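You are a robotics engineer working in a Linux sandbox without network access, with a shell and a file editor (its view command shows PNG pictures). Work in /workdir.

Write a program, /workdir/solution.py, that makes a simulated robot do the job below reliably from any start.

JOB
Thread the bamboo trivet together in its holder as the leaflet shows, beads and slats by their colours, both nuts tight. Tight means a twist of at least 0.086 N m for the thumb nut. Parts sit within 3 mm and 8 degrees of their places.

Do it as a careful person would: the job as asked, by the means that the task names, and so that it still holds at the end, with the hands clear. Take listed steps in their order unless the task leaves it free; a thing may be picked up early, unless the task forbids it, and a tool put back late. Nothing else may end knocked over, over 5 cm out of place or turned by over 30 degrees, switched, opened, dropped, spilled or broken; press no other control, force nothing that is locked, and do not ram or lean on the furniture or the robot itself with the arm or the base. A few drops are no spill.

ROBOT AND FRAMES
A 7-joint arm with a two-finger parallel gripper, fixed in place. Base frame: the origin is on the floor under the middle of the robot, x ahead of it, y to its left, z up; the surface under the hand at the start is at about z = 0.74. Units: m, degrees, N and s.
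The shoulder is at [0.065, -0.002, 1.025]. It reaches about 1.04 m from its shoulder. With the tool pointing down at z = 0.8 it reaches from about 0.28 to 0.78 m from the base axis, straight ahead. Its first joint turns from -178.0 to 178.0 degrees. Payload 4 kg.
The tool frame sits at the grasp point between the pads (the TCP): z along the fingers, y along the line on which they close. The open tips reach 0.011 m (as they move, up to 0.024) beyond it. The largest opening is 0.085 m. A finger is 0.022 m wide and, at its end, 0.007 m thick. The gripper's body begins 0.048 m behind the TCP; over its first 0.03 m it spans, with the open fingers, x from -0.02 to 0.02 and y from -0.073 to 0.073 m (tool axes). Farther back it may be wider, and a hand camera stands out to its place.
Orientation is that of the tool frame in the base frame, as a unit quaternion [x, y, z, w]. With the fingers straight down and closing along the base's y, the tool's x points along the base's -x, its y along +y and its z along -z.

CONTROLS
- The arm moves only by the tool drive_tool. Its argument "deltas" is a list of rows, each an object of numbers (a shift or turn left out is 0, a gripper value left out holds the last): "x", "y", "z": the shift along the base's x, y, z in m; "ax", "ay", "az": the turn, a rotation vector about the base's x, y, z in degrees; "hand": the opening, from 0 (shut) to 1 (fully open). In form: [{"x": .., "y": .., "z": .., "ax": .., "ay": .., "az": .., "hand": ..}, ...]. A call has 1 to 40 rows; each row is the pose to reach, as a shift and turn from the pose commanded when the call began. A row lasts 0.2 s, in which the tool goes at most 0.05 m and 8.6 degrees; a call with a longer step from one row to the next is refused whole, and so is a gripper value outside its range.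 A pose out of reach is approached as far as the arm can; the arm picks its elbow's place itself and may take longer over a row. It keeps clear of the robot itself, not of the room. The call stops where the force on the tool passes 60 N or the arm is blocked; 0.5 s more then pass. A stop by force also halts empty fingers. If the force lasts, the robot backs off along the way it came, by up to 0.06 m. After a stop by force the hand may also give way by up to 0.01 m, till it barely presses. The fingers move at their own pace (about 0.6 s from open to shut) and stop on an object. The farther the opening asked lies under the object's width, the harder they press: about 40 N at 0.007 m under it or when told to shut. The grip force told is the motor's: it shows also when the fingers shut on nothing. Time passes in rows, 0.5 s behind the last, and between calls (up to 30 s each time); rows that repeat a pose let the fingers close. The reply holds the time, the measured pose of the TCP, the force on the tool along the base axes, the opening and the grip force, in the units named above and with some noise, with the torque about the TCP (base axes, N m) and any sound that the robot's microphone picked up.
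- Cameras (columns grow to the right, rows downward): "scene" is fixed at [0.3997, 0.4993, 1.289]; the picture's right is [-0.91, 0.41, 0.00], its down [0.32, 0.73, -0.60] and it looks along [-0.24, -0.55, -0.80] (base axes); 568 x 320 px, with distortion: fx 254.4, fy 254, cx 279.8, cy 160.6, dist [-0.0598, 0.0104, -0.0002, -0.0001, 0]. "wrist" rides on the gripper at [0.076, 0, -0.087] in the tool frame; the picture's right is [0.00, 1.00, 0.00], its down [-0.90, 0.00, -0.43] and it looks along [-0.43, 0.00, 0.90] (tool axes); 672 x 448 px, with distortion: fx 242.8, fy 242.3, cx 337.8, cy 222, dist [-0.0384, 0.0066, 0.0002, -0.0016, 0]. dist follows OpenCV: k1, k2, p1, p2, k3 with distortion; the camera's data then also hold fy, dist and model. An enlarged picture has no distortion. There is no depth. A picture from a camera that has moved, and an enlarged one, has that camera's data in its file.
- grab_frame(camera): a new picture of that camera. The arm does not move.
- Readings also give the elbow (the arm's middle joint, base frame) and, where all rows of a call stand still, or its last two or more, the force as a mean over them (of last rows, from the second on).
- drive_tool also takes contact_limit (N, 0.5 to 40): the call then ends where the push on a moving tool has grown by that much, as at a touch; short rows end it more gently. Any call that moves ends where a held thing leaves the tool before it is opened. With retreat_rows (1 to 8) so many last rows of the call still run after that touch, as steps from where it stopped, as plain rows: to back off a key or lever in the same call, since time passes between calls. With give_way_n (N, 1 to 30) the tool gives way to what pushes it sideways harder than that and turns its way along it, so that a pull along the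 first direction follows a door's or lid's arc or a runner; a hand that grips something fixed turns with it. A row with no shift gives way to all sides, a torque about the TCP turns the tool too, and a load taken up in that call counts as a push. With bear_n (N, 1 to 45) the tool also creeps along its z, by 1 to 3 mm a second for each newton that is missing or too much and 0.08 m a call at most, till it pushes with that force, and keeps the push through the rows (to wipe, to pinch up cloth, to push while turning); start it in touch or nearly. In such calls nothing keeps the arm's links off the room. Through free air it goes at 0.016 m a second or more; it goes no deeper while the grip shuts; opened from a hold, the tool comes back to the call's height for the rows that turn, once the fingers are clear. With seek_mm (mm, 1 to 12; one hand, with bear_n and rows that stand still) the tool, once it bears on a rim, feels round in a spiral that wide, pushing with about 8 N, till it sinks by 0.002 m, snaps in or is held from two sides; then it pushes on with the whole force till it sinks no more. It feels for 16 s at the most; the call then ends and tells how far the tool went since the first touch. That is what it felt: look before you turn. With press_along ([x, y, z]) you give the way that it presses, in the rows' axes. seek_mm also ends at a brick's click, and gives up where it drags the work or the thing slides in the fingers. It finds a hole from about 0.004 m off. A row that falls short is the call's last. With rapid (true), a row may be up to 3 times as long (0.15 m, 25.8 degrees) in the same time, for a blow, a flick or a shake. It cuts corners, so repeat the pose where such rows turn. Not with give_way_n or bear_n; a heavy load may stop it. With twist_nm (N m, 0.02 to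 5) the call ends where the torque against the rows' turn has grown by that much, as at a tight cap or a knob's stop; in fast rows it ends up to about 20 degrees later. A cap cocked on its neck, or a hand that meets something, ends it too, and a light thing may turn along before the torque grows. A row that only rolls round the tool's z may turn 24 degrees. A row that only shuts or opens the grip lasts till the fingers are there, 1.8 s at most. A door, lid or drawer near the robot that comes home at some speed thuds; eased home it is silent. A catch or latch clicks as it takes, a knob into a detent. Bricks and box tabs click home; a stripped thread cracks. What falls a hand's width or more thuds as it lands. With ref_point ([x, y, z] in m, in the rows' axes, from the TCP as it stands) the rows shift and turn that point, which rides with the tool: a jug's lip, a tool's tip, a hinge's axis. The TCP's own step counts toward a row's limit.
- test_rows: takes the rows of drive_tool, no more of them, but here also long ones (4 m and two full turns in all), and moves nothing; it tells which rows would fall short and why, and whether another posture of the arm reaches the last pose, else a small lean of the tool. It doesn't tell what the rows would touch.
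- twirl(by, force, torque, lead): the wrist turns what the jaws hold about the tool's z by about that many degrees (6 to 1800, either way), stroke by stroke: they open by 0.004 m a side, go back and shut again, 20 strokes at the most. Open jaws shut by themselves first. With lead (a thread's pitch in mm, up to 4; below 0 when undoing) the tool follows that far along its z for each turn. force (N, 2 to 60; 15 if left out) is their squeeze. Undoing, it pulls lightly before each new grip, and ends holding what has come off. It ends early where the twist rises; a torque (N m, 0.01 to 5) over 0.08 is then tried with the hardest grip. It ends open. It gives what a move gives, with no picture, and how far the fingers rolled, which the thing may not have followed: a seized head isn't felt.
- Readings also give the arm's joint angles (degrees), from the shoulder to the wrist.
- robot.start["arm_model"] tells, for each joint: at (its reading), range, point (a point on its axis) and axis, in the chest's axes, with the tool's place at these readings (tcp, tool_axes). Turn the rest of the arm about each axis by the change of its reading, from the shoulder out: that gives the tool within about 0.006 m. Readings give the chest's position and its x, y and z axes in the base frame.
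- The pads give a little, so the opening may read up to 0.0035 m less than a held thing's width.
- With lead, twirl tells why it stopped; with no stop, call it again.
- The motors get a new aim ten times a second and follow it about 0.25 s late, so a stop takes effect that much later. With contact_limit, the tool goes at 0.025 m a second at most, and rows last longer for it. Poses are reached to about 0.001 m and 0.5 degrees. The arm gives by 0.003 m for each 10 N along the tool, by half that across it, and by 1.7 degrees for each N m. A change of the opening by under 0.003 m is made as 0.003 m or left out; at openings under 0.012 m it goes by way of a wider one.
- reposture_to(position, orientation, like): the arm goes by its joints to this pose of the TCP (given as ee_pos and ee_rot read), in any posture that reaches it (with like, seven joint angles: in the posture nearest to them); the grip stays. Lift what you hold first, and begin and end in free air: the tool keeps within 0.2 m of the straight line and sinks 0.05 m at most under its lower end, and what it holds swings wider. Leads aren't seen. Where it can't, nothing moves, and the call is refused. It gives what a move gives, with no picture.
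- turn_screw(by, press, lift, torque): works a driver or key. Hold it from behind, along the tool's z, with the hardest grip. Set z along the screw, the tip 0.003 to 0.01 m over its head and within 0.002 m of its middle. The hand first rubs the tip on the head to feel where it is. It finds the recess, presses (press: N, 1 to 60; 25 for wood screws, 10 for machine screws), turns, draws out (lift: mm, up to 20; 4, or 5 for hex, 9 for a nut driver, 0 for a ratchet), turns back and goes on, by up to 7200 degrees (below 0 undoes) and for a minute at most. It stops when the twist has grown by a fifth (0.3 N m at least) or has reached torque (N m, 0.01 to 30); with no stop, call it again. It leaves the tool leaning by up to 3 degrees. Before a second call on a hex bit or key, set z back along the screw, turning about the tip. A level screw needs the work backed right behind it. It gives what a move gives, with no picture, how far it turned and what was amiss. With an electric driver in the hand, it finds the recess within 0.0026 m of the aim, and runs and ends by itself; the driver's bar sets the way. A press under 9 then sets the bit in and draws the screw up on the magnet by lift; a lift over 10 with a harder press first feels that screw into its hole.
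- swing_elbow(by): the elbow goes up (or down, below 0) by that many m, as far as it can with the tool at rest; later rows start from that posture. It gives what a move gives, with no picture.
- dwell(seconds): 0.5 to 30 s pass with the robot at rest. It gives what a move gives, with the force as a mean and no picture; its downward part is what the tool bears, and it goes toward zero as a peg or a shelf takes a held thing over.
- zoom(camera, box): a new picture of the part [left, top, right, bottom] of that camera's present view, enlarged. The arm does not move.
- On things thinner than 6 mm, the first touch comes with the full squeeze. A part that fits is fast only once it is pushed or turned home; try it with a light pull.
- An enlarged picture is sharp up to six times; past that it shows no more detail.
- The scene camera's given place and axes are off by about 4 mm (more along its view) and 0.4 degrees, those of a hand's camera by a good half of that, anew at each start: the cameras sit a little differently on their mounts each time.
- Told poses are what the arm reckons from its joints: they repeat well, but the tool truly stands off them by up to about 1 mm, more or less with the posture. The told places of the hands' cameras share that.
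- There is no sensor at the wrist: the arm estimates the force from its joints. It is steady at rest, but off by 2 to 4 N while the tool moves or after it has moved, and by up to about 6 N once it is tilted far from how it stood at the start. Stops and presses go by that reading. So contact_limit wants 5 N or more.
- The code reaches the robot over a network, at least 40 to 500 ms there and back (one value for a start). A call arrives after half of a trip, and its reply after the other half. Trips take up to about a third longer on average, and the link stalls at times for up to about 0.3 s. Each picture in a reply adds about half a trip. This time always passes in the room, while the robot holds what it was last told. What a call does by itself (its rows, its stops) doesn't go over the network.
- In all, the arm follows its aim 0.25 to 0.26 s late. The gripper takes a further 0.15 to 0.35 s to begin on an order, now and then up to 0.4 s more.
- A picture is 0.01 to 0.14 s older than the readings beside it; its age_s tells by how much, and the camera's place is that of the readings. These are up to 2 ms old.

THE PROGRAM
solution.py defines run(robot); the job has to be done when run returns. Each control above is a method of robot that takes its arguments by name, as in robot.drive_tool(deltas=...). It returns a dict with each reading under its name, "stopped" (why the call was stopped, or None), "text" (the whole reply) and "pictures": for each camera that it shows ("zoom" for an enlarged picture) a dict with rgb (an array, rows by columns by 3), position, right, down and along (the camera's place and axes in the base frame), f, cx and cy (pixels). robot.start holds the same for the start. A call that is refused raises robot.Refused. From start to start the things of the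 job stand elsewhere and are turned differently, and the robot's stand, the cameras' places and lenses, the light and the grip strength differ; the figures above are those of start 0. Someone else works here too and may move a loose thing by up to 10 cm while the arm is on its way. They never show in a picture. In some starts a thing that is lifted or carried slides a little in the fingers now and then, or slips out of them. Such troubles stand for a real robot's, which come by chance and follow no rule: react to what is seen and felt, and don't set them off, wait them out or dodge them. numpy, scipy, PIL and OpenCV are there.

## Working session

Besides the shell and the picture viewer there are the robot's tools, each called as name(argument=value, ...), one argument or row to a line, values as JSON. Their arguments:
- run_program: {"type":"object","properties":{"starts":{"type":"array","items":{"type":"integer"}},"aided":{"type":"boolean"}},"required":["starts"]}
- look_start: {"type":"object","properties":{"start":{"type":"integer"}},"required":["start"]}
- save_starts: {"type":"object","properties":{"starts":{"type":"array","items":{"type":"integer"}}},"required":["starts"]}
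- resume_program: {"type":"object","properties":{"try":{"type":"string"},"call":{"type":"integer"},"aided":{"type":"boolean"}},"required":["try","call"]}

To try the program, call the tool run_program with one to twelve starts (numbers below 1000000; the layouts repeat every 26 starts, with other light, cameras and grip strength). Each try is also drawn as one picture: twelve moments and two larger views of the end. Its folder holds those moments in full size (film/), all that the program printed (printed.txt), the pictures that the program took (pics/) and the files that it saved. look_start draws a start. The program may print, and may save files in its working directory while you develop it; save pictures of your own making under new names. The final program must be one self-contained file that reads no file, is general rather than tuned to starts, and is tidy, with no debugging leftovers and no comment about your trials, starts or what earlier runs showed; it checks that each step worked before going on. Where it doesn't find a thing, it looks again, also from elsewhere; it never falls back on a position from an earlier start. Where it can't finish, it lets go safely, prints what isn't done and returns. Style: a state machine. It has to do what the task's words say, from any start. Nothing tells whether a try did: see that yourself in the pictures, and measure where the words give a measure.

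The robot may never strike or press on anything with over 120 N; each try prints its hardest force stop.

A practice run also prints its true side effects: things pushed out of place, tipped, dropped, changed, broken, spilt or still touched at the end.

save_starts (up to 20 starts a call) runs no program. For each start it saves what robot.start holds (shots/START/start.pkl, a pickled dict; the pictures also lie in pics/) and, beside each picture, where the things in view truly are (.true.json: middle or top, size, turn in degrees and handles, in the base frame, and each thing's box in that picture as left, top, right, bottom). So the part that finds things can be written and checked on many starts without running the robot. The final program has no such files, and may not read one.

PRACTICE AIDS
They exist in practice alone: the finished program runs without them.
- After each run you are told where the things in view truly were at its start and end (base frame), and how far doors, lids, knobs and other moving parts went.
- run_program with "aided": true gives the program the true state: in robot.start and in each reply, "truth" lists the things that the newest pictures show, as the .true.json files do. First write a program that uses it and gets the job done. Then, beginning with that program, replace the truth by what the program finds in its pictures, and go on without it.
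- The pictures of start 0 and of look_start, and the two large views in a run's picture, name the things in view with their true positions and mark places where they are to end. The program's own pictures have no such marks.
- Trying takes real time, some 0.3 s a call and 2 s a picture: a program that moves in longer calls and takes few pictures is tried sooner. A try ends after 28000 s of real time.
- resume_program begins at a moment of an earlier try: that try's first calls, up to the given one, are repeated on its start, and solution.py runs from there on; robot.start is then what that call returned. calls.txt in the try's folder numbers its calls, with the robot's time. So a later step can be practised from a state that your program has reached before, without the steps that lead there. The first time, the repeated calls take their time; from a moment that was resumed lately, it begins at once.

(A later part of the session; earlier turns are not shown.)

```bash
cd /workdir/dev; cat src/a_head.py src/b_outline.py src/c_view.py
```

```text
"""Threads the slatted bamboo trivet together in its holder and tightens both thumb nuts.

Everything is found with the wrist camera by fitting the outlines of the known parts to the
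pictures. Units are metres, degrees and newtons; poses are given in the robot's base frame.
"""
from contextlib import suppress
from dataclasses import dataclass
from enum import Enum, auto
from functools import partial
from itertools import permutations, product

import cv2
import numpy as np
from scipy import ndimage, optimize
from scipy.spatial.transform import Rotation

# ------------------------------------------------------------------------------------ the kit

CREAM, BLACK, DARK, PALE, NUT = "cream bead", "black bead", "dark slat", "pale slat", "thumb nut"
LEAFLET_STEPS = (CREAM, DARK, BLACK, PALE, CREAM, DARK, BLACK, PALE, NUT)

TABLE = 0.740
BOARD_TOP = TABLE + 0.008
FRAME_TOP = TABLE + 0.026          # upper face of the slat that carries the rods
ROD_TIP = TABLE + 0.169
ROD_SHOULDER = TABLE + 0.156       # the thread ends here in a small step
ROD_OFFSET = 0.055                 # of either rod, and of a slat's holes, from the middle

BEADS, SLATS = (CREAM, BLACK), (DARK, PALE)

# Half sizes in each thing's own frame; a part's z runs along its holes, a nut's to its closed end.
HALF = {**dict.fromkeys(BEADS, np.array([0.007, 0.007, 0.007])),
        **dict.fromkeys(SLATS, np.array([0.079, 0.007, 0.010])),
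        NUT: np.array([0.0075, 0.0075, 0.0065])}
BOARD_HALF = np.array([0.115, 0.055, 0.004])
HOLDER_HALF = np.array([0.116, 0.035, 0.006])
LEAFLET_HALF = np.array([0.0, 0.210, 0.152])
LEAFLET_LEAN = 29.0

# Light, red and yellow tones as against the table's.
TONES = {"table": (0.0, 0.0, 0.0), "shade": (-0.35, -0.04, -0.07), "holder": (-0.7, -0.04, -0.1),
         "board": (-0.32, -0.21, -0.14), DARK: (-0.75, 0.18, 0.05), PALE: (-0.2, 0.18, 0.31),
         NUT: (-0.43, 0.17, 0.69)}

X, Y, Z = np.eye(3)
CORNERS = np.array(list(product((1, -1), repeat=3)))


# ----------------------------------------------------------------------------------- geometry

def unit(v):
    return v / np.linalg.norm(v)


def turn(vector):
    """Rotation matrix for a rotation vector in degrees."""
    return cv2.Rodrigues(np.radians(np.asarray(vector, float)))[0]


def squared(rotation):
    """The nearest rotation that has one of its axes plumb."""
    axis = rotation[:, np.argmax(np.abs(rotation[2]))]
    return Rotation.align_vectors([Z], [axis * np.sign(axis[2])])[0].as_matrix() @ rotation


def heading(v):
    return np.degrees(np.arctan2(v[1], v[0]))


def angle_between(a, b):
    return np.degrees(np.arctan2(np.linalg.norm(np.cross(a, b)), a @ b))


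def wrap(angle, period=360.0):
    return (angle + period / 2) % period - period / 2


def at_height(p, z):
    return np.array([p[0], p[1], z])


def gap(a, b):
    """Level distance between two points."""
    return np.hypot(a[0] - b[0], a[1] - b[1])


@dataclass(eq=False)
class Pose:
    p: np.ndarray
    r: np.ndarray

    def place(self, points):
        return np.asarray(points) @ self.r.T + self.p

    def local(self, points):
        return (np.asarray(points) - self.p) @ self.r

    def __matmul__(self, other):
        return Pose(self.place(other.p), self.r @ other.r)

    def inverse(self):
        return Pose(-self.p @ self.r, self.r.T)

    def shifted(self, by):
        return Pose(self.p + by, self.r)


def turned_by(a, b):
    """The angle between the attitudes of two poses."""
    return np.degrees(np.arccos(np.clip((np.trace(a.r.T @ b.r) - 1) / 2, -1, 1)))


def level(p, yaw=0.0):
    return Pose(np.array(p, float), turn(yaw * Z))


@dataclass(eq=False)
class Box:
    pose: Pose
    half: np.ndarray

    def distance(self, points):
        beyond = np.abs(self.pose.local(points)) - self.half
        return np.linalg.norm(np.maximum(beyond, 0), axis=-1) + np.minimum(beyond.max(axis=-1), 0)

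    def corners(self, margin=0.0):
        return self.pose.place(CORNERS * (np.asarray(self.half) + margin))

    def spine(self):
        return self.pose.place(np.outer(np.linspace(-1, 1, 9), self.half * X))


@dataclass(eq=False)
class Part:
    kind: str
    pose: Pose
    score: float = 1.0

    @property
    def box(self):
        return Box(self.pose, HALF[self.kind])

    def width(self, direction):
        """Its size along that one of its axes which is nearest to the direction."""
        return 2 * HALF[self.kind][np.argmax(np.abs(direction @ self.pose.r))]

    @property
    def turns_needed(self):
        """How many quarter turns in the hand it takes till the part stands as it is threaded."""
        up = self.pose.r[2]
        if self.kind in SLATS:
            return (1, 2, 0)[np.argmax(np.abs(up))]
        return 1 if abs(up[2]) < 0.7 else 2 * int(self.kind == NUT and up[2] < 0)


# ----------------------------------------------------------------------------------- outlines
# An outline function takes the eye's place in the thing's own frame and returns the edges that
# show from there, as an array of short segments (count x 2 ends x 3).

def stroke(a, b, count):
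    ends = np.linspace(np.asarray(a, float), np.asarray(b, float), count + 1)
    return np.stack([ends[:-1], ends[1:]], axis=1)


def ring(radius, z, x=0.0, count=40):
    angles = np.linspace(0, 2 * np.pi, count + 1)
    radius = radius / np.cos(np.pi / count)
    ends = np.column_stack([x + radius * np.cos(angles), radius * np.sin(angles), np.full(count + 1, z)])
    return np.stack([ends[:-1], ends[1:]], axis=1)


def faces_eye(rim, eye):
    middle = rim.mean(axis=1)[:, :2]
    return np.sum((eye[:2] - middle) * middle, axis=1) > 0


def flanks(eye, radius, low, high, count=8):
    """The two lines that bound an upright cylinder's wall."""
    distance = np.hypot(eye[0], eye[1])
    if distance <= 1.5 * radius:
        return []
    angles = np.arctan2(eye[1], eye[0]) + np.array([1, -1]) * np.arccos(radius / distance)
    return [stroke((x, y, low), (x, y, high), count)
            for x, y in zip(radius * np.cos(angles), radius * np.sin(angles))]


def cylinder_edges(eye, radius, half, top_rings=(), bottom_rings=(), rounding=0.00015):
    edges = flanks(eye, radius, -0.9 * half, 0.9 * half)
    rim_radius = radius - rounding * bool(edges)
    for side, rings in ((1, top_rings), (-1, bottom_rings)):
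        rim = ring(rim_radius, side * (half - rounding))
        if side * eye[2] > half:
            edges += [rim] + [ring(r, side * (half - depth), count=24) for r, depth in rings]
        else:
            edges.append(rim[faces_eye(rim, eye)])
    return np.concatenate(edges)


def box_edges(eye, half, centre=(0.0, 0.0, 0.0), spacing=0.003):
    half, eye = np.asarray(half), eye - centre
    edges = [np.zeros((0, 2, 3))]
    for along, (a, b) in enumerate(((1, 2), (0, 2), (0, 1))):
        for sa, sb in product((1, -1), repeat=2):
            if sa * eye[a] > half[a] or sb * eye[b] > half[b]:
                ends = np.zeros((2, 3))
                ends[:, a], ends[:, b], ends[:, along] = sa, sb, (-1, 1)
                edges.append(stroke(*(ends * half + centre), max(6, int(2 * half[along] / spacing))))
    return np.concatenate(edges)


def bead_outline(eye):
    mouth = ((0.0030, 0.001),)
    return cylinder_edges(eye, 0.007, 0.007, mouth, mouth)


def nut_outline(eye):
    return cylinder_edges(eye, 0.0073, 0.00675)


def slat_outline(eye):
    face = 0.010 * np.sign(eye[2])
    holes = [ring(0.0033, face, x, 20) for x in (ROD_OFFSET, -ROD_OFFSET) if abs(eye[2]) > 0.010]
    return np.concatenate([box_edges(eye, (0.079, 0.007, 0.010))] + holes)


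def board_outline(eye):
    return box_edges(eye, BOARD_HALF, spacing=0.006)


def rods_outline(eye):
    """Both rods as they stand on the frame."""
    feet = np.outer((1, -1), ROD_OFFSET * X)
    return np.concatenate([line + foot for foot in feet for line in flanks(eye - foot, 0.0025, 0.005, 0.13, 30)])


def frame_top_outline(_eye):
    return box_edges(Z, HALF[PALE] * (1, 1, 0))


def frame_outline(eye):
    return np.concatenate([frame_top_outline(eye), rods_outline(eye)])


def leaflet_outline(eye):
    return box_edges(eye, LEAFLET_HALF, spacing=0.01)


def rod_outline(eye, length):
    """This much of a rod's end, with the origin in the middle of its flat tip."""
    collar = ring(0.0025, -0.0018, count=32)
    hidden = faces_eye(collar, eye) & (np.hypot(eye[0], eye[1]) > 0.3 * eye[2])
    wall = flanks(eye, 0.0025, -length, -0.002, 10)
    return np.concatenate([ring(0.0015, 0.0, count=24), collar[~hidden]] + wall)


def pads_outline(_eye):
    """The edges of the fully opened finger pads that the wrist camera sees, in the tool frame."""
    near, far, tip, rear = 0.0115, -0.0105, 0.0071, -0.0272
    edges = []
    for inner, strip, outer in np.outer((1, -1), (0.04255, 0.04404, 0.04904)):
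        edges += 3 * [stroke((near, strip, tip), (near, outer, tip), 8)]
        edges += [stroke((near, strip, rear), (near, outer, rear), 8)]
        edges += [stroke((x, y, rear), (x, y, tip - 0.003), 20)
                  for x, y in ((near, outer), (near, strip), (far, inner))]
    return np.concatenate(edges)


OUTLINE = {CREAM: bead_outline, BLACK: bead_outline, NUT: nut_outline, DARK: slat_outline, PALE: slat_outline}


# ----------------------------------------------------------------------------------- pictures

def blur(image, sigma):
    return cv2.GaussianBlur(image, (0, 0), sigma)


def pick(image, pixels, outside=0.0):
    """Interpolated values of an image at a list or a grid of (column, row) places."""
    grid = np.ascontiguousarray(pixels if pixels.ndim == 3 else pixels[None], np.float32)
    values = cv2.remap(image, grid, None, cv2.INTER_LINEAR, borderValue=(outside,) * 4)
    return values if pixels.ndim == 3 else values[0]


def slopes(tone, sigma):
    """The three entries of the colour structure tensor."""
    smooth = blur(tone, sigma)
    gx, gy = (cv2.Sobel(smooth, cv2.CV_32F, dx, 1 - dx, scale=1 / 8) for dx in (1, 0))
    return (gx * gx).sum(axis=2), (gy * gy).sum(axis=2), (gx * gy).sum(axis=2)


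class View:
    """A picture without distortion, with the pose of its camera (x right, y down, z ahead)."""

    TO_TONE = np.array([[1 / 3, 1 / 3, 1 / 3], [1, -1, 0], [0, 1, -1]], np.float32)

    def __init__(self, rgb, camera, f, centre):
        self.rgb, self.camera, self.f, self.centre = rgb, camera, f, np.array(centre, float)
        self.size = np.array(rgb.shape[1::-1])
        self.tone = np.log(rgb.astype(np.float32) + 20) @ self.TO_TONE.T   # light, red, yellow
        self.tone -= np.median(self.tone[::4, ::4], axis=(0, 1))
        self._fields = {}

    def project(self, points):
        q = self.camera.local(points)
        return self.f * q[..., :2] / np.maximum(q[..., 2:], 1e-3) + self.centre

    def ray(self, pixel):
        return self.camera.r @ unit(np.append((np.asarray(pixel) - self.centre) / self.f, 1.0))

    def on_plane(self, pixel, point, normal=Z):
        ray = self.ray(pixel)
        return self.camera.p + ray * ((point - self.camera.p) @ normal) / (ray @ normal)

    def holds(self, pixels, margin=2):
        return np.all((pixels >= margin) & (pixels <= self.size - 1 - margin), axis=-1)

    def shows(self, point, radius=0.0):
        return bool(self.holds(self.project(point), 2 + radius / self.pixel_size(point)))

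    def pixel_size(self, point):
        return max(self.camera.local(point)[2], 1e-3) / self.f

    def blurs(self, point):
        """A coarse and a fine smoothing, in pixels, that suit edges at this point."""
        fine = max(1.0, 0.00018 / self.pixel_size(point))
        return 2 * fine, fine

    def tones(self, points):
        pixels = self.project(points)
        pixels = pixels[self.holds(pixels)]
        return pick(self.tone, pixels) if len(pixels) else np.zeros((0, 3))

    def uncovered(self, boxes, margin):
        """An image that is 0 where one of the boxes shows and 1 elsewhere."""
        mask = np.ones(self.rgb.shape[:2], np.float32)
        for box in boxes:
            hull = cv2.convexHull(np.clip(self.project(box.corners(margin)), -2e4, 2e4).astype(np.int32))
            cv2.fillConvexPoly(mask, hull, 0)
        return mask

    def field(self, sigma):
        """Edge directions as doubled angles, about one long on clear edges whatever their contrast."""
        if sigma not in self._fields:
            xx, yy, xy = slopes(self.tone, sigma)
            energy = xx + yy
            norm = 0.5 * energy + blur(energy, 2.0 * sigma) + 3.0 * np.percentile(energy[::3, ::3], 40) + 1e-9
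            self._fields[sigma] = np.dstack([(xx - yy) / norm, 2 * xy / norm]).astype(np.float32)
        return self._fields[sigma]

    def trace(self, segments):
        """Middles, doubled normal directions and lengths of segments in this picture."""
        ends = self.project(segments)
        dx, dy = (ends[:, 1] - ends[:, 0]).T
        square = dx * dx + dy * dy + 1e-9
        directions = np.column_stack([dy * dy - dx * dx, -2 * dx * dy]) / square[:, None]
        return ends.mean(axis=1), directions, np.sqrt(square)

    def support(self, segments, sigma):
        """How much of the segments' length lies on edges, and how much of it is in view."""
        middles, directions, lengths = self.trace(segments)
        lengths = lengths * self.holds(middles)
        return lengths @ np.sum(pick(self.field(sigma), middles) * directions, axis=1), lengths.sum()


def closure(outline, pose, view):
    """How well the weaker half of the outline lies on edges: about 1 if wholly, 0 if not at all."""
    middles, directions, lengths = view.trace(pose.place(outline(pose.local(view.camera.p))))
    agreement = np.minimum(np.sum(pick(view.field(view.blurs(pose.p)[1]), middles) * directions, axis=1), 1)
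    sectors = (np.arctan2(*(middles - view.project(pose.p)).T) // (np.pi / 4) % 8).astype(int)
    shares = np.bincount(sectors, lengths * agreement, 8) / (np.bincount(sectors, lengths, 8) + 1e-9)
    return np.sort(shares)[:4].mean()


def slide(outline, pose, view, reach, sigma=1.5, normal=Z):
    """Tries every shift within reach across the normal; returns the best score and pose."""
    middles, directions, lengths = view.trace(pose.place(outline(pose.local(view.camera.p))))
    origin = view.project(pose.p)
    steps = int(np.ceil(reach / view.pixel_size(pose.p)))
    cells = np.round(middles).astype(int)
    low, span = cells.min(axis=0), np.ptp(cells, axis=0) + 1
    stencil = np.zeros((span[1], span[0], 2), np.float32)
    np.add.at(stencil, tuple((cells - low).T[::-1]), directions * (lengths / lengths.sum())[:, None])
    shift = np.float32([[1, 0, steps - low[0]], [0, 1, steps - low[1]]])
    window = cv2.warpAffine(view.field(sigma), shift, tuple(map(int, span + 2 * steps)), flags=cv2.INTER_NEAREST)
    _, score, _, best = cv2.minMaxLoc(cv2.matchTemplate(window, stencil, cv2.TM_CCORR))
    return score, Pose(view.on_plane(origin + best - steps, pose.p, normal), pose.r)


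def share_on_edges(pose, edges, views, sigma):
    """The share of an outline, given for each of the pictures, that lies on their edges."""
    on_edges, in_view = np.sum([v.support(pose.place(e), sigma) for v, e in zip(views, edges)], axis=0)
    return on_edges / max(in_view, 1.0)


def fit(outline, pose, views, shifts=(X, Y), turns=(), sigmas=(2.5, 1.2)):
    """Refines a pose along and about the given axes; returns the score and the pose."""
    shifts, turns = np.reshape(shifts, (-1, 3)), np.reshape(turns, (-1, 3))
    count = len(shifts) + len(turns)
    for sigma in sigmas:
        edges = [outline(pose.local(v.camera.p)) for v in views]

        def moved(q, start=pose):
            return Pose(start.p + 0.001 * q[:len(shifts)] @ shifts, turn(q[len(shifts):] @ turns) @ start.r)

        def pixels(q):
            return np.concatenate([v.project(moved(q).place(e[:, 0])) for v, e in zip(views, edges)])

        def misfit(q):
            return -share_on_edges(moved(q * scale), edges, views, sigma)

        rest = pixels(np.zeros(count))
        scale = np.array([sigma / max(np.linalg.norm(pixels(q) - rest, axis=1).mean(), 0.1) for q in np.eye(count)])
        simplex = np.vstack([np.zeros(count), 0.8 * np.eye(count)])
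        best = optimize.minimize(misfit, simplex[0], method="Nelder-Mead",
                                 options={"initial_simplex": simplex, "xatol": 0.04, "fatol": 1e-3})
        pose = moved(best.x * scale)
    return -best.fun, pose


def fit_lengthwise(outline, pose, views, shifts=(X, Y), turns=(Z,)):
    """Refines the pose of a long thing whose sides fit already, trying every shift along them."""
    edges = [outline(pose.local(view.camera.p)) for view in views]
    options = (pose.shifted(by * pose.r[:, 0]) for by in np.linspace(-0.05, 0.05, 161))
    best = max(options, key=lambda option: share_on_edges(option, edges, views, 2.5))
    return max((fit(outline, guess, views, shifts, turns) for guess in (pose, best)), key=score_of)


def search(outline, guesses, views, reach, shifts=(X, Y), turns=(), sigmas=None, keep=2, normal=Z):
    """Slides every guess over the first picture and refines the best ones; returns a score and a pose."""
    sigmas = sigmas or views[0].blurs(guesses[0].p)
    rough = sorted((slide(outline, guess, views[0], reach, sigmas[0], normal) for guess in guesses), key=score_of)
    return max((fit(outline, pose, views, shifts, turns, sigmas) for _, pose in rough[-keep:]), key=score_of)


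def score_of(result):
    return result[0]
```

```bash
cd /workdir/dev; cat src/d_find.py src/e_arm.py
```

```text
# ----------------------------------------------------------------------------- finding things

class TopView:
    """The table from above, pieced together from several pictures and sorted by colour."""

    CELL = 0.002

    def __init__(self, views, tall_things):
        x, y = np.meshgrid(np.arange(0.24, 1.04, self.CELL), np.arange(-0.84, 0.56, self.CELL))
        self.points = np.dstack([x, y, np.full_like(x, TABLE + 0.018)])
        tone, nearest = np.zeros(self.points.shape, np.float32), np.full(x.shape, np.inf)
        for view in views:
            pixels = view.project(self.points)
            distance = np.linalg.norm(self.points - view.camera.p, axis=2)
            better = (distance < nearest) & (pick(view.uncovered(tall_things, 0.006), pixels) > 0.99)
            tone[better], nearest[better] = pick(view.tone, pixels)[better], distance[better]
        tone = blur(tone, 0.7)
        misfits = [np.linalg.norm((tone - known) * (0.25, 1.5, 1.0), axis=2) for known in TONES.values()]
        self.colours = np.argmin(misfits, axis=0)

    def mask(self, name):
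        return (self.colours == list(TONES).index(name)).astype(np.float32)

    def share(self, name, points):
        return pick(self.mask(name), (points - self.points[0, 0])[:, :2] / self.CELL).mean()

    def bars(self, name, half, count):
        """Poses of the rectangles of this half size that are filled best with a colour."""
        mask = self.mask(name)
        reach = int(np.hypot(*half[:2]) / self.CELL) + 1
        around = self.points[:2 * reach + 1, :2 * reach + 1] - self.points[reach, reach]
        yaws = np.arange(0, 180, 4)
        stamps = [np.float32(Box(level((0, 0, 0), yaw), half).distance(around) <= 0) for yaw in yaws]
        for _ in range(count):
            peaks = [cv2.minMaxLoc(cv2.filter2D(mask, -1, stamp / stamp.sum()))[1::2] for stamp in stamps]
            (filled, (column, row)), yaw = max(zip(peaks, yaws))
            if filled < 0.45:
                return
            pose = level(self.points[row, column], yaw)
            mask[Box(pose, half).distance(self.points) < 0.006] = 0
            yield pose


def showing(views, box):
    return [view for view in views if view.holds(view.project(box.corners())).any()]


def find_leaflet(view):
    leaning = Pose(turn(LEAFLET_LEAN * Y) @ Z * LEAFLET_HALF[2], turn(LEAFLET_LEAN * Y))
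    guesses = [level((x, y, TABLE), yaw) @ leaning
               for x, y, yaw in product((0.74, 0.79, 0.84), np.arange(0.05, 0.55, 0.05), range(-12, 13, 6))]
    score, pose = search(leaflet_outline, guesses, [view], 0.03, turns=[Z], sigmas=(4.0, 2.0, 1.2), keep=8)
    return pose if score > 0.5 else None


def find_board(top, views, bench):
    for guess in top.bars("board", BOARD_HALF, 3):
        if bench.covers(guess.p):
            guess.p[2] = TABLE + BOARD_HALF[2]
            seen = showing(views, Box(guess, BOARD_HALF))
            rough = fit(board_outline, guess, seen, turns=[Z], sigmas=(6, 2.5))[1]
            return fit_lengthwise(board_outline, rough, seen)[1]
    return None


def find_frame(top, views):
    """The upper face of the pale slat that is set in the holder and bears the rods, with x pointing left."""
    beside = np.array(list(product(np.linspace(-0.07, 0.07, 15), (-0.022, -0.015, 0.015, 0.022), [0])))
    found = [(0.75, None)]
    for guess in top.bars(PALE, HALF[PALE], 6):
        in_holder = top.share("holder", guess.place(beside)) + 0.5 * top.share("shade", guess.place(beside))
        guess = level(at_height(guess.p, FRAME_TOP), heading(guess.r[:, 0]) % 180)
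        seen = showing(views, Box(guess, HALF[PALE]))
        rough = fit(frame_top_outline, guess, seen, turns=[Z], sigmas=(4, 2.5, 1.2))[1]
        pose = fit_lengthwise(frame_outline, rough, seen)[1]
        found.append((0.5 * in_holder + fit(rods_outline, pose, seen)[0], pose))
        dbg('frame?', in_holder, found[-1][0])  #D
    return max(found, key=score_of)[1]


def slat_kind(views, pose):
    """Tells the woods apart by how much yellower than the table a lying slat is, which holds in shade too."""
    spine = Box(pose, HALF[PALE] * 0.9).spine()
    up, aside = np.abs(pose.r[2]) @ HALF[PALE] * Z, 0.028 * np.cross(Z, pose.r[:, 0])
    own, around = (np.concatenate([view.tones(points)[:, 2] for view in views])
                   for points in (spine + up, np.vstack([spine - up + aside, spine - up - aside])))
    return PALE if np.median(own) - max(np.percentile(np.append(around, 0), 70), 0) > 0.16 else DARK


def find_slats(top, views, bench):
    sightings, found = [], []
    for guess in (guess for kind in SLATS for guess in top.bars(kind, HALF[kind], 4) if bench.covers(guess.p)):
        seen = showing(views, Box(guess, HALF[PALE]))
        postures = [bench.rest(PALE, guess.p, guess.r @ turn(roll * X)) for roll in (0, 90)]
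        rough = [fit(slat_outline, pose, seen, turns=[Z], sigmas=(4, 2.5))[1] for pose in postures]
        score, pose = max((fit_lengthwise(slat_outline, pose, seen) for pose in rough), key=score_of)
        sightings.append(Part(slat_kind(seen, pose), pose, score))
    for part in sorted(sightings, key=lambda part: -part.score):
        if part.score > 0.3 and all(other.box.distance(part.pose.p) > 0.004 for other in found):
            found.append(part)
    return found


def standing_slats(views, bench):
    """The slats that were stood on end to be turned, as far as they still show there."""
    return [part for part in bench.parts if part.kind in SLATS and part.turns_needed == 1
            and any(slide(slat_outline, part.pose, view, 0.005)[0] > 0.4 for view in showing(views, part.box))]


def spots(view, boxes):
    """Places outside the boxes where edges of all directions meet within a bead's width."""
    size = 0.005 / view.pixel_size(view.on_plane(view.size / 2, TABLE * Z))
    xx, yy, xy = (blur(entry, size) for entry in slopes(view.tone, size / 5))
    weaker = size * np.sqrt(np.maximum((xx + yy) / 2 - np.hypot((xx - yy) / 2, xy), 0))
    peaks = (weaker == ndimage.maximum_filter(weaker, int(2 * size))) & (weaker > 0.035)
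    rows, columns = np.nonzero(peaks * view.uncovered(boxes, 0.003))
    return [view.on_plane(pixel, (TABLE + 0.011) * Z) for pixel in zip(columns, rows)]


def small_kind(view, p):
    """Tells beads and nuts apart by their colour as against their surroundings."""
    own = np.median(view.tones(p + ring(0.005, 0.004).mean(axis=1)), axis=0)
    around = np.median(view.tones(p + ring(0.016, 0.0).mean(axis=1)), axis=0)
    if own[2] - around[2] > 0.38:
        return NUT
    return BLACK if own[0] - around[0] < -0.33 else CREAM


def identify(view, place, bench):
    """The bead or nut, upright or lying, that fits the picture best near a place."""
    def postures(kind):
        for surface in bench.surfaces(place):
            p = view.on_plane(view.project(place), (surface + HALF[kind][2]) * Z)
            lying = [Pose(at_height(p, surface + HALF[kind][0]), turn(yaw * Z) @ turn(90 * Y))
                     for yaw in range(0, 180, 10)]
            for guesses, turns in (([level(p)], []), (lying, [Z])):
                pose = search(OUTLINE[kind], guesses, [view], 0.008, turns=turns)[1]
                yield closure(OUTLINE[kind], pose, view) - 40 * bench.conflict(pose.p, surface), pose

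    score, best = max(postures(CREAM), key=score_of)
    if not view.shows(best.p, 0.009):
        return None
    kind = small_kind(view, best.p)
    if kind == NUT:
        score, best = max(postures(NUT), key=score_of)
    return Part(kind, best, score)


def find_small_parts(views, bench, boxes):
    sightings = [identify(view, place, bench) for view in views for place in spots(view, boxes)
                 if bench.covers(place) and view.shows(place, 0.008)]
    found = []
    for part in sorted(filter(None, sightings), key=lambda part: -part.score):
        if part.score > 0.33 and all(box.distance(part.pose.p) > 0.004 for box in boxes + [f.box for f in found]):
            found.append(part)
    return found


def bareness(view, middle, half):
    """How well both edges of a rod show over a stretch with about this middle and half length."""
    across, sigma = unit(np.cross(middle - view.camera.p, Z)), view.blurs(middle)[1]
    lines = flanks(view.camera.p - middle, 0.0025, -half, half)
    sums = np.array([[view.support(line + middle + shift * across, sigma) for line in lines]
                     for shift in np.linspace(-0.004, 0.004, 55)])
    return np.max(np.min(sums[..., 0] / np.maximum(sums[..., 1], 1), axis=1))


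def rods_covered(kind, expected, view):
    """Whether the rods are hidden where a part in this pose would be."""
    return all(bareness(view, expected.place(side * ROD_OFFSET * X), HALF[kind][2] - 0.002) < 0.27
               for side in ((1, -1) if kind in SLATS else (0,)))


def shows_on_rods(kind, expected, view):
    """Whether a part's outline shows near this pose, and it hides the rods."""
    pose = search(OUTLINE[kind], [expected], [view], 0.005)[1]
    dbg('seat', closure(OUTLINE[kind], pose, view), max(bareness(view, expected.place(side * ROD_OFFSET * X), HALF[kind][2] - 0.002) for side in ((1, -1) if kind in SLATS else (0,))), gap(pose.p, expected.p) * 1000)  #D
    return (closure(OUTLINE[kind], pose, view) > {PALE: 0.5, NUT: 0.38}.get(kind, 0.28)
            and gap(pose.p, expected.p) < 0.007 and rods_covered(kind, expected, view))


def with_closed_end(nut, view):
    """The nut's pose with z toward its closed end, judged by the end that faces the camera."""
    side = np.sign(nut.local(view.camera.p)[2])
    middle, face = (np.median(view.tones(nut.place(ring(r, side * HALF[NUT][2]).mean(axis=1)))[:, 0])
                    for r in (0.0018, 0.0042))

    def mouth(_eye):
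        return ring(0.0028, side * HALF[NUT][2], count=24)

    is_open = middle < face - 0.15 and slide(mouth, nut, view, 0.001, view.blurs(nut.p)[0])[0] > 0.4
    return nut if is_open == (side < 0) else Pose(nut.p, nut.r @ turn(180 * X))


class Bench:
    """What is known of the table and the things on it."""

    def __init__(self):
        self.leaflet = self.board = self.frame = None
        self.parts = []
        self.stack_top = FRAME_TOP

    def covers(self, p):
        """Whether a place belongs to this workplace, which lies around the holder."""
        ahead, left = (p - self.frame.p)[:2]
        return -0.34 < ahead and p[0] < 1.01 and -0.48 < left < 0.70

    def conflict(self, p, surface):
        """How far a small part on this surface would stand within the board, or out over its edge."""
        outside = Box(self.board, BOARD_HALF + Z).distance(p)
        return max(0.0, 0.006 - outside if surface == TABLE else outside - 0.001)

    def surfaces(self, p):
        """The heights on which a part at about this place may rest."""
        return [surface for surface in (TABLE, BOARD_TOP) if self.conflict(p, surface) < 0.01]

    def rest(self, kind, p, rotation):
        """The pose of a part that rests at this place, turned so."""
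        return Pose(at_height(p, self.surfaces(p)[0] + HALF[kind][np.argmax(np.abs(rotation[2]))]), rotation)

    def leaflet_boxes(self):
        back = unit(at_height(self.leaflet.r[:, 0], 0))
        prop = Box(level(at_height(self.leaflet.p + 0.06 * back, TABLE + 0.06), heading(back)), (0.06, 0.21, 0.06))
        return [Box(self.leaflet, LEAFLET_HALF), prop]

    def holder_boxes(self):
        def standing(p, half, top):
            return Box(Pose(at_height(p, (TABLE + top) / 2), self.frame.r), (*half[:2], (top - TABLE) / 2))

        rods = [standing(self.frame.place(side * ROD_OFFSET * X), (0.003, 0.003), ROD_TIP) for side in (1, -1)]
        return rods + [standing(self.frame.p, HOLDER_HALF, TABLE + 0.012),
                       standing(self.frame.p, (0.092, 0.020), FRAME_TOP),
                       standing(self.frame.p, HALF[PALE], self.stack_top)]

    def board_boxes(self):
        pegs = self.board.place(list(product(np.linspace(-0.09, 0.09, 5), (-0.025, 0.025), [0.007])))
        return [Box(self.board, BOARD_HALF)] + [Box(level(peg), (0.0015, 0.0015, 0.003)) for peg in pegs]

    def borders(self):
        """The walls to the right and behind, and the neighbour's things to the left."""
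        y = self.frame.p[1]
        return [Box(level((0.6, y - 0.59, 1.2)), (1.0, 0.1, 0.6)), Box(level((1.13, y, 1.2)), (0.1, 2.0, 0.6)),
                Box(level((0.6, y + 1.01, TABLE)), (0.4, 0.3, 0.12))]

    def large_boxes(self):
        return self.leaflet_boxes() + self.holder_boxes() + [part.box for part in self.parts if part.kind in SLATS]

    def obstacles(self, apart_from=None):
        loose = [part.box for part in self.parts if part is not apart_from]
        return loose + self.holder_boxes() + self.board_boxes() + self.leaflet_boxes() + self.borders()


# ------------------------------------------------------------------------------------ the arm

FULL_OPENING = 0.085
FINGERTIP = 0.024                  # beyond the TCP, with the fingers nearly shut
PAD_HALF = 0.011
TRAVEL_HEIGHT = ROD_TIP + 0.085
SWING_HEIGHT = ROD_TIP + 0.13      # for moves by the joints, in which the hand may sink


class Mishap(Exception):
    """A step did not go as planned."""


def attitude(yaw, tilt=0.0, roll=0.0):
    """The hand pointing down with its camera toward yaw; a tilt above 0 brings the camera on top."""
    return turn(yaw * Z) @ turn(roll * X) @ turn(-tilt * Y) @ turn(180 * X)


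def attitude_angles(rotation):
    yaw, roll, pitch = Rotation.from_matrix(rotation @ turn(180 * X)).as_euler("ZXY", degrees=True)
    return np.array([yaw, -pitch, roll])


def camera_pose(picture):
    axes = np.column_stack([picture["right"], picture["down"], picture["along"]])
    return Pose(np.array(picture["position"]), Rotation.from_matrix(axes).as_matrix())


class Arm:
    """Moves the hand through absolute poses and takes pictures with its camera."""

    UPPER_ARM, FOREARM, HAND = 0.4208, 0.3143, 0.3095

    def __init__(self, robot):
        self.robot, self.reply = robot, robot.start
        self.aim = self.pose
        self.lens = robot.start["pictures"]["wrist"]
        self.mount = self.pose.inverse() @ camera_pose(self.lens)
        self.mount_error = level((0, 0, 0))
        joints = robot.start["arm_model"]["point"]
        self.shoulder = at_height(joints[0], joints[1][2]) + robot.start["chest position"]

    @property
    def pose(self):
        return Pose(np.array(self.reply["ee_pos"]), Rotation.from_quat(self.reply["ee_rot"]).as_matrix())

    @property
    def holding(self):
        return self.reply["grip_force"] > 5 and 0.008 < self.reply["grip_width"] < 0.025

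    def call(self, control, **arguments):
        self.reply = {**self.reply, **getattr(self.robot, control)(**arguments)}
        return self.reply

    def bearing(self, p):
        return heading(p - self.shoulder)

    def wrist(self, tool):
        return tool.p - self.HAND * tool.r[:, 2] - self.shoulder

    def reaches(self, tool):
        wrist = self.wrist(tool)
        span = np.linalg.norm(wrist)
        if not 0.285 < span < 0.718 or np.hypot(*wrist[:2]) < 0.2:
            return False
        bend = np.arccos((span ** 2 + self.UPPER_ARM ** 2 - self.FOREARM ** 2) / (2 * span * self.UPPER_ARM))
        elbow = turn(np.degrees(bend) * unit(np.cross(wrist, Z))) @ wrist * self.UPPER_ARM / span
        twist = wrap(attitude_angles(tool.r)[0] - heading(wrist))
        return angle_between(wrist - elbow, tool.r[:, 2]) < 110 and abs(twist) < 150

    def within_reach(self, tool):
        """The nearest pose at the same height and in the same attitude that the arm reaches."""
        outward = unit(at_height(self.wrist(tool), 0))
        options = (tool.shifted(outward * by) for by in sorted(np.arange(-25, 13) / 100, key=abs))
        return next(filter(self.reaches, options), tool)

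    def above(self, tool, height=TRAVEL_HEIGHT):
        return self.within_reach(Pose(at_height(tool.p, max(tool.p[2], height)), tool.r))

    def crossing(self, goal, height, step=0.035):
        """The poses that lead from over the present place to over the goal, nowhere below this height."""
        start = self.above(self.aim, height)
        return [start] + [self.within_reach(pose) for pose in self.path(start, self.above(goal, height), step)]

    def path(self, start, goal, step):
        """Poses along a straight line, turning the way that keeps the last joint within its range."""
        ends = np.array([attitude_angles(pose.r) for pose in (start, goal)])
        bearings = np.array([heading(self.wrist(pose)) for pose in (start, goal)])
        short_way = wrap(ends[1, 0] - ends[0, 0])
        ends[:, 0] = ends[0, 0] + (0, short_way) if abs(short_way) < 40 else bearings + wrap(ends[:, 0] - bearings)
        count = int(max(np.linalg.norm(goal.p - start.p) / step, np.linalg.norm(ends[1] - ends[0]) / 7.0)) + 1
        return [Pose(p, attitude(*angles))
                for p, angles in zip(np.linspace(start.p, goal.p, count + 1), np.linspace(*ends, count + 1))][1:]

    def move(self, *goals, step=0.04, opening=None, limit=None):
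        """Goes through the goals. With a force limit, returns whether a touch ended the move."""
        poses = [pose for start, goal in zip((self.aim,) + goals, goals) for pose in self.path(start, goal, step)]
        hand = {} if opening is None else {"hand": opening / FULL_OPENING}
        guard = {} if limit is None else {"contact_limit": limit}
        for first in range(0, len(poses), 24):
            chunk = poses[first:first + 24]
            rows = [{**self.row(pose), **hand} for pose in chunk + chunk[-1:]]
            stopped = self.call("drive_tool", deltas=rows, **guard)["stopped"]
            if stopped:
                self.aim = self.pose
                if limit is None:
                    raise Mishap(stopped)
                return True
            self.aim = chunk[-1]
            if not self.is_at(self.aim):
                break
        self.follow(0.35)
        return False

    def row(self, pose):
        rotation = Rotation.from_matrix(pose.r @ self.aim.r.T).as_rotvec(degrees=True)
        return dict(zip(("x", "y", "z", "ax", "ay", "az"), map(float, (*(pose.p - self.aim.p), *rotation))))

    def follow(self, share):
        """Draws the reckoned aim toward the measured pose, so that no offset builds up between them."""
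        error = np.array(list(self.row(self.pose).values()))
        if np.linalg.norm(error[:3]) > 0.004 or np.linalg.norm(error[3:]) > 2:
            share = 1.0
        self.aim = Pose(self.aim.p + share * error[:3], turn(share * error[3:]) @ self.aim.r)

    def is_at(self, tool):
        return np.linalg.norm(self.pose.p - tool.p) < 0.004 and turned_by(self.pose, tool) < 2.6

    def reposture(self, tool):
        """Goes to a pose in free air by the joints, with the elbow up, if there is such a way."""
        bearing = heading(self.wrist(tool))
        like = [bearing, 20, 0, 90, 0, 60, wrap(attitude_angles(tool.r)[0] - bearing)]
        with suppress(self.robot.Refused):
            self.call("reposture_to", position=tool.p.tolist(), like=list(map(float, like)),
                      orientation=Rotation.from_matrix(tool.r).as_quat().tolist())
            self.aim = tool if self.is_at(tool) else self.pose

    def rise(self, height=TRAVEL_HEIGHT):
        if self.aim.p[2] < height - 0.005:
            self.move(self.above(self.aim, height))

    def is_cramped(self):
        """Whether the posture wants mending; while the hand is low, that is put off as long as may be."""
        limits = (82, 75, 160, 168) if self.aim.p[2] < TRAVEL_HEIGHT - 0.01 else (82, 40, 110, 160)
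        return np.any(np.abs(self.reply["joint angles"])[[1, 2, 4, 6]] > limits)

    def go(self, goal, opening=None, height=TRAVEL_HEIGHT):
        """Goes to the goal by way of this height, and into a better posture if that is needed."""
        self.rise(height)
        if not self.is_cramped():
            self.move(*self.crossing(goal, height), opening=opening)
        if self.is_cramped() or not self.is_at(self.above(goal, height)):
            self.rise(SWING_HEIGHT)
            self.reposture(self.aim)
            self.move(*self.crossing(goal, SWING_HEIGHT), opening=opening)
            if not self.is_at(self.above(goal, SWING_HEIGHT)):
                self.reposture(self.above(goal, SWING_HEIGHT))
            if not self.is_at(self.above(goal, SWING_HEIGHT)):
                raise Mishap("the arm fell short of its goal")
        if not self.is_at(goal):
            self.move(goal)

    def open_to(self, opening):
        self.call("drive_tool", deltas=[{"hand": opening / FULL_OPENING}] * 3)

    def shut(self):
        self.open_to(0.0)

    def zoom(self, box):
        picture = self.call("zoom", camera="wrist", box=[int(round(edge)) for edge in box])["pictures"]["zoom"]
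        return View(np.asarray(picture["rgb"]), camera_pose(picture) @ self.mount_error,
                    picture["f"], (picture["cx"], picture["cy"]))

    def look(self, point, radius):
        """An enlarged picture that takes in a ball round the point."""
        q = (self.pose @ self.mount @ self.mount_error).local(point)
        offset = q[:2] / q[2]
        square, (k1, k2) = offset @ offset, self.lens["dist"][:2]
        middle = self.lens["f"] * offset * (1 + k1 * square + k2 * square ** 2) + (self.lens["cx"], self.lens["cy"])
        size = np.array(self.lens["rgb"].shape[1::-1])
        half = size * np.clip(self.lens["f"] * radius / q[2] / size[1], 1 / 12, 1 / 2.1)
        middle = np.clip(middle, half, size - half)
        return self.zoom((*(middle - half), *(middle + half)))

    def wide_look(self):
        picture = self.call("grab_frame", camera="wrist")["pictures"]["wrist"]
        f, fy, cx, cy = (self.lens[key] for key in ("f", "fy", "cx", "cy"))
        lens, ideal = (np.array([[f, 0, cx], [0, down, cy], [0, 0, 1]]) for down in (fy, f))
        rgb = cv2.undistort(np.asarray(picture["rgb"]), lens, np.array(self.lens["dist"]), None, ideal)
        return View(rgb, camera_pose(picture) @ self.mount_error, f, (cx, cy))
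```

```bash
cd /workdir/dev; cat src/f_plan.py
```

```text
# ----------------------------------------------------------------------------------- planning

# With these tilts a part is threaded; a bead's puts the camera straight over its bore.
WORKING_TILT = {**dict.fromkeys(BEADS, 37), **dict.fromkeys(SLATS, 0), NUT: 0}
TURNING_TILTS = (52, -38)          # a quarter turn apart, and both clear of the table
HOVER = 0.04


@dataclass(eq=False)
class Hold:
    tool: Pose
    opening: float

    @property
    def hover(self):
        return self.tool.shifted(HOVER * Z)

    @property
    def lowest(self):
        middles, radii = hand_balls(self.opening)
        return np.min(self.tool.place(middles)[:, 2] - radii)

    def shuts_freely(self, width, boxes, margin):
        """Whether the pads can close to this width without catching one of the boxes."""
        sides = np.linspace(width / 2 - margin, self.opening / 2, 6)
        swept = self.tool.place(list(product(np.linspace(-1, 1, 11) * (PAD_HALF + margin), (*sides, *-sides),
                                             FINGERTIP - np.linspace(0.001, 0.009, 4))))
        swept[:, 2] = np.maximum(swept[:, 2], self.lowest + 0.001)
        return all(box.distance(swept).min() > 0 for box in boxes)


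def hand_balls(opening):
    """Middles and radii of balls that fill the hand and the wrist, in the tool frame."""
    w = 500 * opening
    half = [(x, w + 3.75, z, 3.75) for x in (-8, 0, 8) for z in (20.5, 13, 6, -1, -9)]
    half += [(x, y, z, r) for x in (-6, 6) for y, z, r in
             ((w + 8, 4, 7), (w + 13, -8, 8), (w + 22, -30, 13), (46, -46, 14), (56, -62, 14), (54, -80, 14))]
    half += [(0, 25, -68, 20), (55, 28, -155, 24)]
    middle = [(0, 0, -68, 20), (83, 0, -101, 21), (55, 0, -122, 14), (-38, 0, -100, 22), (55, 0, -155, 24)]
    middle += [(0, 0, -115, 42)] + [(0, 0, z, 47) for z in range(-150, -320, -40)]
    balls = np.vstack([half, np.multiply(half, (1, -1, 1, 1)), middle]) / 1000
    return balls[:, :3], balls[:, 3]


def grasp(part, yaw, tilt, roll=0.0, ahead=0.0):
    """The tool pose that takes a resting part as low as the fingertips may go."""
    rotation = attitude(yaw, tilt, roll)
    depth = min(np.abs(part.pose.r[2]) @ HALF[part.kind] - 0.0023, 0.007)
    across = -0.00011 * tilt if part.turns_needed else np.clip(-0.000175 * tilt, -0.007, 0.007)
    droop = max(-rotation[2] @ (x - across, y, 0) for x in (-PAD_HALF, PAD_HALF) for y in (-0.02, 0.02))
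    along = FINGERTIP + (depth - droop) / rotation[2, 2]
    return Pose(part.pose.p + turn(yaw * Z) @ X * ahead - rotation @ (across, 0, along), rotation)


def working_grip(kind):
    """The pose, in the tool frame, of a part that is held for threading."""
    return grasp(Part(kind, level((0, 0, 0))), 0, WORKING_TILT[kind]).inverse()


class Planner:
    """Chooses hand poses that the arm reaches without touching anything."""

    def __init__(self, arm, bench):
        self.arm, self.bench = arm, bench
        self.failed = []           # tool poses of the grasps that went wrong

    def fits(self, hold, boxes, margin):
        reached = self.arm.reaches(hold.tool) and self.arm.reaches(hold.hover)
        return reached and hold.lowest > TABLE + 0.001 and self.has_room(hold, boxes, margin)

    def has_room(self, hold, boxes, margin):
        """Whether the hand can come down to this pose from travel height."""
        middles, radii = hand_balls(hold.opening)
        way = np.vstack([np.linspace(hold.tool.p, hold.hover.p, 3),
                         np.linspace(hold.hover.p, self.arm.above(hold.hover).p, 5)[1:]])
        middles = middles @ hold.tool.r.T + way[:, None] + margin * Z
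        radii = radii + np.where(radii > 0.01, 0.004 + 2 * margin, margin)
        nearest_first = sorted(boxes, key=lambda box: gap(box.pose.p, hold.tool.p))
        return all(np.all(box.distance(middles) > radii) for box in nearest_first)

    def crossing_height(self, goal, load):
        """The least height at which the hand and its load, a box in the tool frame, pass freely to a goal."""
        middles, radii = hand_balls(0.04)
        middles, radii = np.vstack([middles, load.spine()]), np.append(radii, np.full(9, 0.01))
        boxes = self.bench.obstacles()
        for height in np.arange(min(self.arm.aim.p[2], goal.p[2]), TRAVEL_HEIGHT, 0.04):
            balls = np.array([pose.place(middles) for pose in self.arm.crossing(goal, height, 0.015)])
            headroom = balls[..., 2] - radii - TABLE
            room = radii + np.clip(0.25 * headroom, 0.012, 0.035)
            if headroom.min() > 0.03 and all(np.all(box.distance(balls) > room) for box in boxes):
                return height
        return TRAVEL_HEIGHT

    def yaws(self, part):
        """Headings of the hand from which a part can be gripped, the easiest first."""
        bearing = self.arm.bearing(part.pose.p)
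        x, y, z = part.pose.r.T
        if part.kind in SLATS:
            options = heading(z if part.turns_needed == 2 else y) + np.array([90, -90])
        elif part.turns_needed == 1:
            options = heading(z) + np.array([0, 180])
        else:
            options = bearing + np.arange(-150, 151, 10)
        return sorted(options, key=lambda yaw: abs(wrap(yaw - bearing)))

    def useful_grasps(self, part):
        """Grasps from which the part can be threaded, or else turned a quarter nearer to that."""
        if not part.turns_needed:
            return [grasp(part, yaw, WORKING_TILT[part.kind]) for yaw in self.yaws(part)]
        options = []
        aheads = (0, 0.003, -0.003)
        for ahead, yaw, (tilt, after) in product(aheads, self.yaws(part), permutations(TURNING_TILTS)):
            turned = attitude(yaw, after) @ attitude(yaw, tilt).T @ part.pose.r
            if Part(part.kind, Pose(part.pose.p, turned)).turns_needed < part.turns_needed:
                options.append(grasp(part, yaw, tilt, ahead=ahead))
        return options

    def carrying_grasps(self, part):
        """Grasps that only serve to bring the part to a better place."""
        long = part.kind in SLATS and part.turns_needed != 1
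        rolls = (0, 8, -8, 16, -16, 24, -24) if long else (0,)
        aheads = (0, 0.025, -0.025, 0.05, -0.05) if long else (0, 0.003, -0.003, 0.006, -0.006)
        on_end = part.kind in SLATS and not long
        tilts = TURNING_TILTS if on_end else (0, 10, 20, -20, 37, -37, 52)
        yaws = self.yaws(part)
        if part.turns_needed == 1 and not on_end:
            yaws += [yaw + 90 for yaw in yaws]
        options = sorted(product(yaws, tilts, rolls, aheads), key=lambda option: np.abs(option[1:]) @ (1, 4, 800))
        return [grasp(part, *option) for option in options]

    def failures(self, tool):
        """How often a grasp much like this one has gone wrong."""
        return sum(gap(tool.p, other.p) < 0.015 and turned_by(tool, other) < 37 for other in self.failed)

    def hold(self, part, grasps, boxes):
        """The first of the grasps that has room, if possible with a wide opening and not tried in vain."""
        rooms = ((0.016, 0.004, 0.002), (0.009, 0.003, 0.001), (0.007, 0.0005, -0.001))
        options = product(rooms, [tool for tool in grasps if self.failures(tool) < 2])
        for (slack, margin, beside), tool in sorted(options, key=lambda option: self.failures(option[1])):
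            width = part.width(tool.r[:, 1])
            hold = Hold(tool, max(width, 0.015) + slack)
            if self.fits(hold, boxes, margin) and hold.shuts_freely(width, boxes, beside):
                return hold
        return None

    def pick(self, parts):
        """The part that is best taken next and the hold to take it with, or None."""
        for grasps in (self.useful_grasps, self.carrying_grasps):
            for part in sorted(parts, key=lambda part: (part.score < 0.45, part.turns_needed, -part.score)):
                hold = self.hold(part, grasps(part), self.bench.obstacles(apart_from=part))
                if hold:
                    return part, hold
        return None

    def is_handy(self, part, boxes):
        """Whether the part has a useful grasp, even if it comes to lie a little askew."""
        askew = [Part(part.kind, Pose(part.pose.p, turn(by * Z) @ part.pose.r)) for by in (-8, 8)]
        return all(self.hold(other, self.useful_grasps(other), boxes) for other in askew)

    def parking(self, kind, grip):
        """A free place, and a hold there, to set the held part down so that it is better to take."""
        boxes = self.bench.obstacles()
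        tilt = attitude_angles(self.arm.pose.r)[1]
        postures = [squared(attitude(0, new) @ grip.r) for new in (tilt, tilt + 90, tilt - 90) if -50 < new < 70]
        posture = min(postures, key=lambda r: Part(kind, Pose(np.zeros(3), r)).turns_needed)
        start = self.arm.pose.p
        places = [np.array([x, self.bench.frame.p[1] + y, TABLE])
                  for x, y in product(np.arange(0.40, 0.73, 0.025), np.arange(-0.32, 0.58, 0.025))]
        for place in sorted(places, key=lambda p: gap(p, start) + 0.7 * abs(gap(p, self.arm.shoulder) - 0.55)):
            if gap(place, self.arm.shoulder) > 0.68 or any(box.distance(place) < 0.04 for box in boxes):
                continue
            for yaw in self.arm.bearing(place) + np.array([0, 30, -30, 60, -60, 90, -90, 120, -120]):
                part = Part(kind, self.bench.rest(kind, place, turn(yaw * Z) @ posture))
                spine = part.box.spine()
                hold = Hold(part.pose @ grip.inverse(), 0.032)
                hold.tool.p[2] += max(0.0, TABLE + 0.0025 - hold.lowest)
                if (all(box.distance(spine).min() > 0.03 for box in boxes) and self.fits(hold, boxes, 0.004)
                        and self.is_handy(part, boxes)):
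                    return part, hold
        return None

    def threading_yaw(self, grip, seat, attempt):
        """A heading with room for the hand from the rod's tip down to the seat; it varies with the attempt."""
        boxes = [box for box in self.bench.obstacles() if gap(box.pose.p, seat) > 0.06]
        yaws = heading(self.bench.frame.r[:, 0]) - 90 + np.roll([0, -15, 15, -30, 30], -attempt)
        for yaw in yaws:
            tools = [level(at_height(seat, z), yaw) @ grip.inverse() for z in (seat[2], ROD_TIP)]
            if all(self.fits(Hold(tool, 0.026), boxes, 0.002) for tool in tools):
                return yaw
        return yaws[0]

    def vantage(self, target, eyes):
        """A tool pose that has the camera at one of the places and the target in plain view."""
        boxes = self.bench.obstacles()
        for eye, side, tilt in product(eyes, (0, 30, -30, 60, -60, 90, -90, 130, -130), (20, 37, 0, 55, 70, -20)):
            rotation = attitude(self.arm.bearing(eye) + side, tilt)
            tool = Pose(eye - rotation @ self.arm.mount.p, rotation)
            x, y, z = (tool @ self.arm.mount).local(target)
            if abs(x) < 0.8 * z and -0.65 * z < y < -0.05 * z and self.fits(Hold(tool, 0.04), boxes, 0.012):
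                return tool
        raise Mishap("no place to look from")
```

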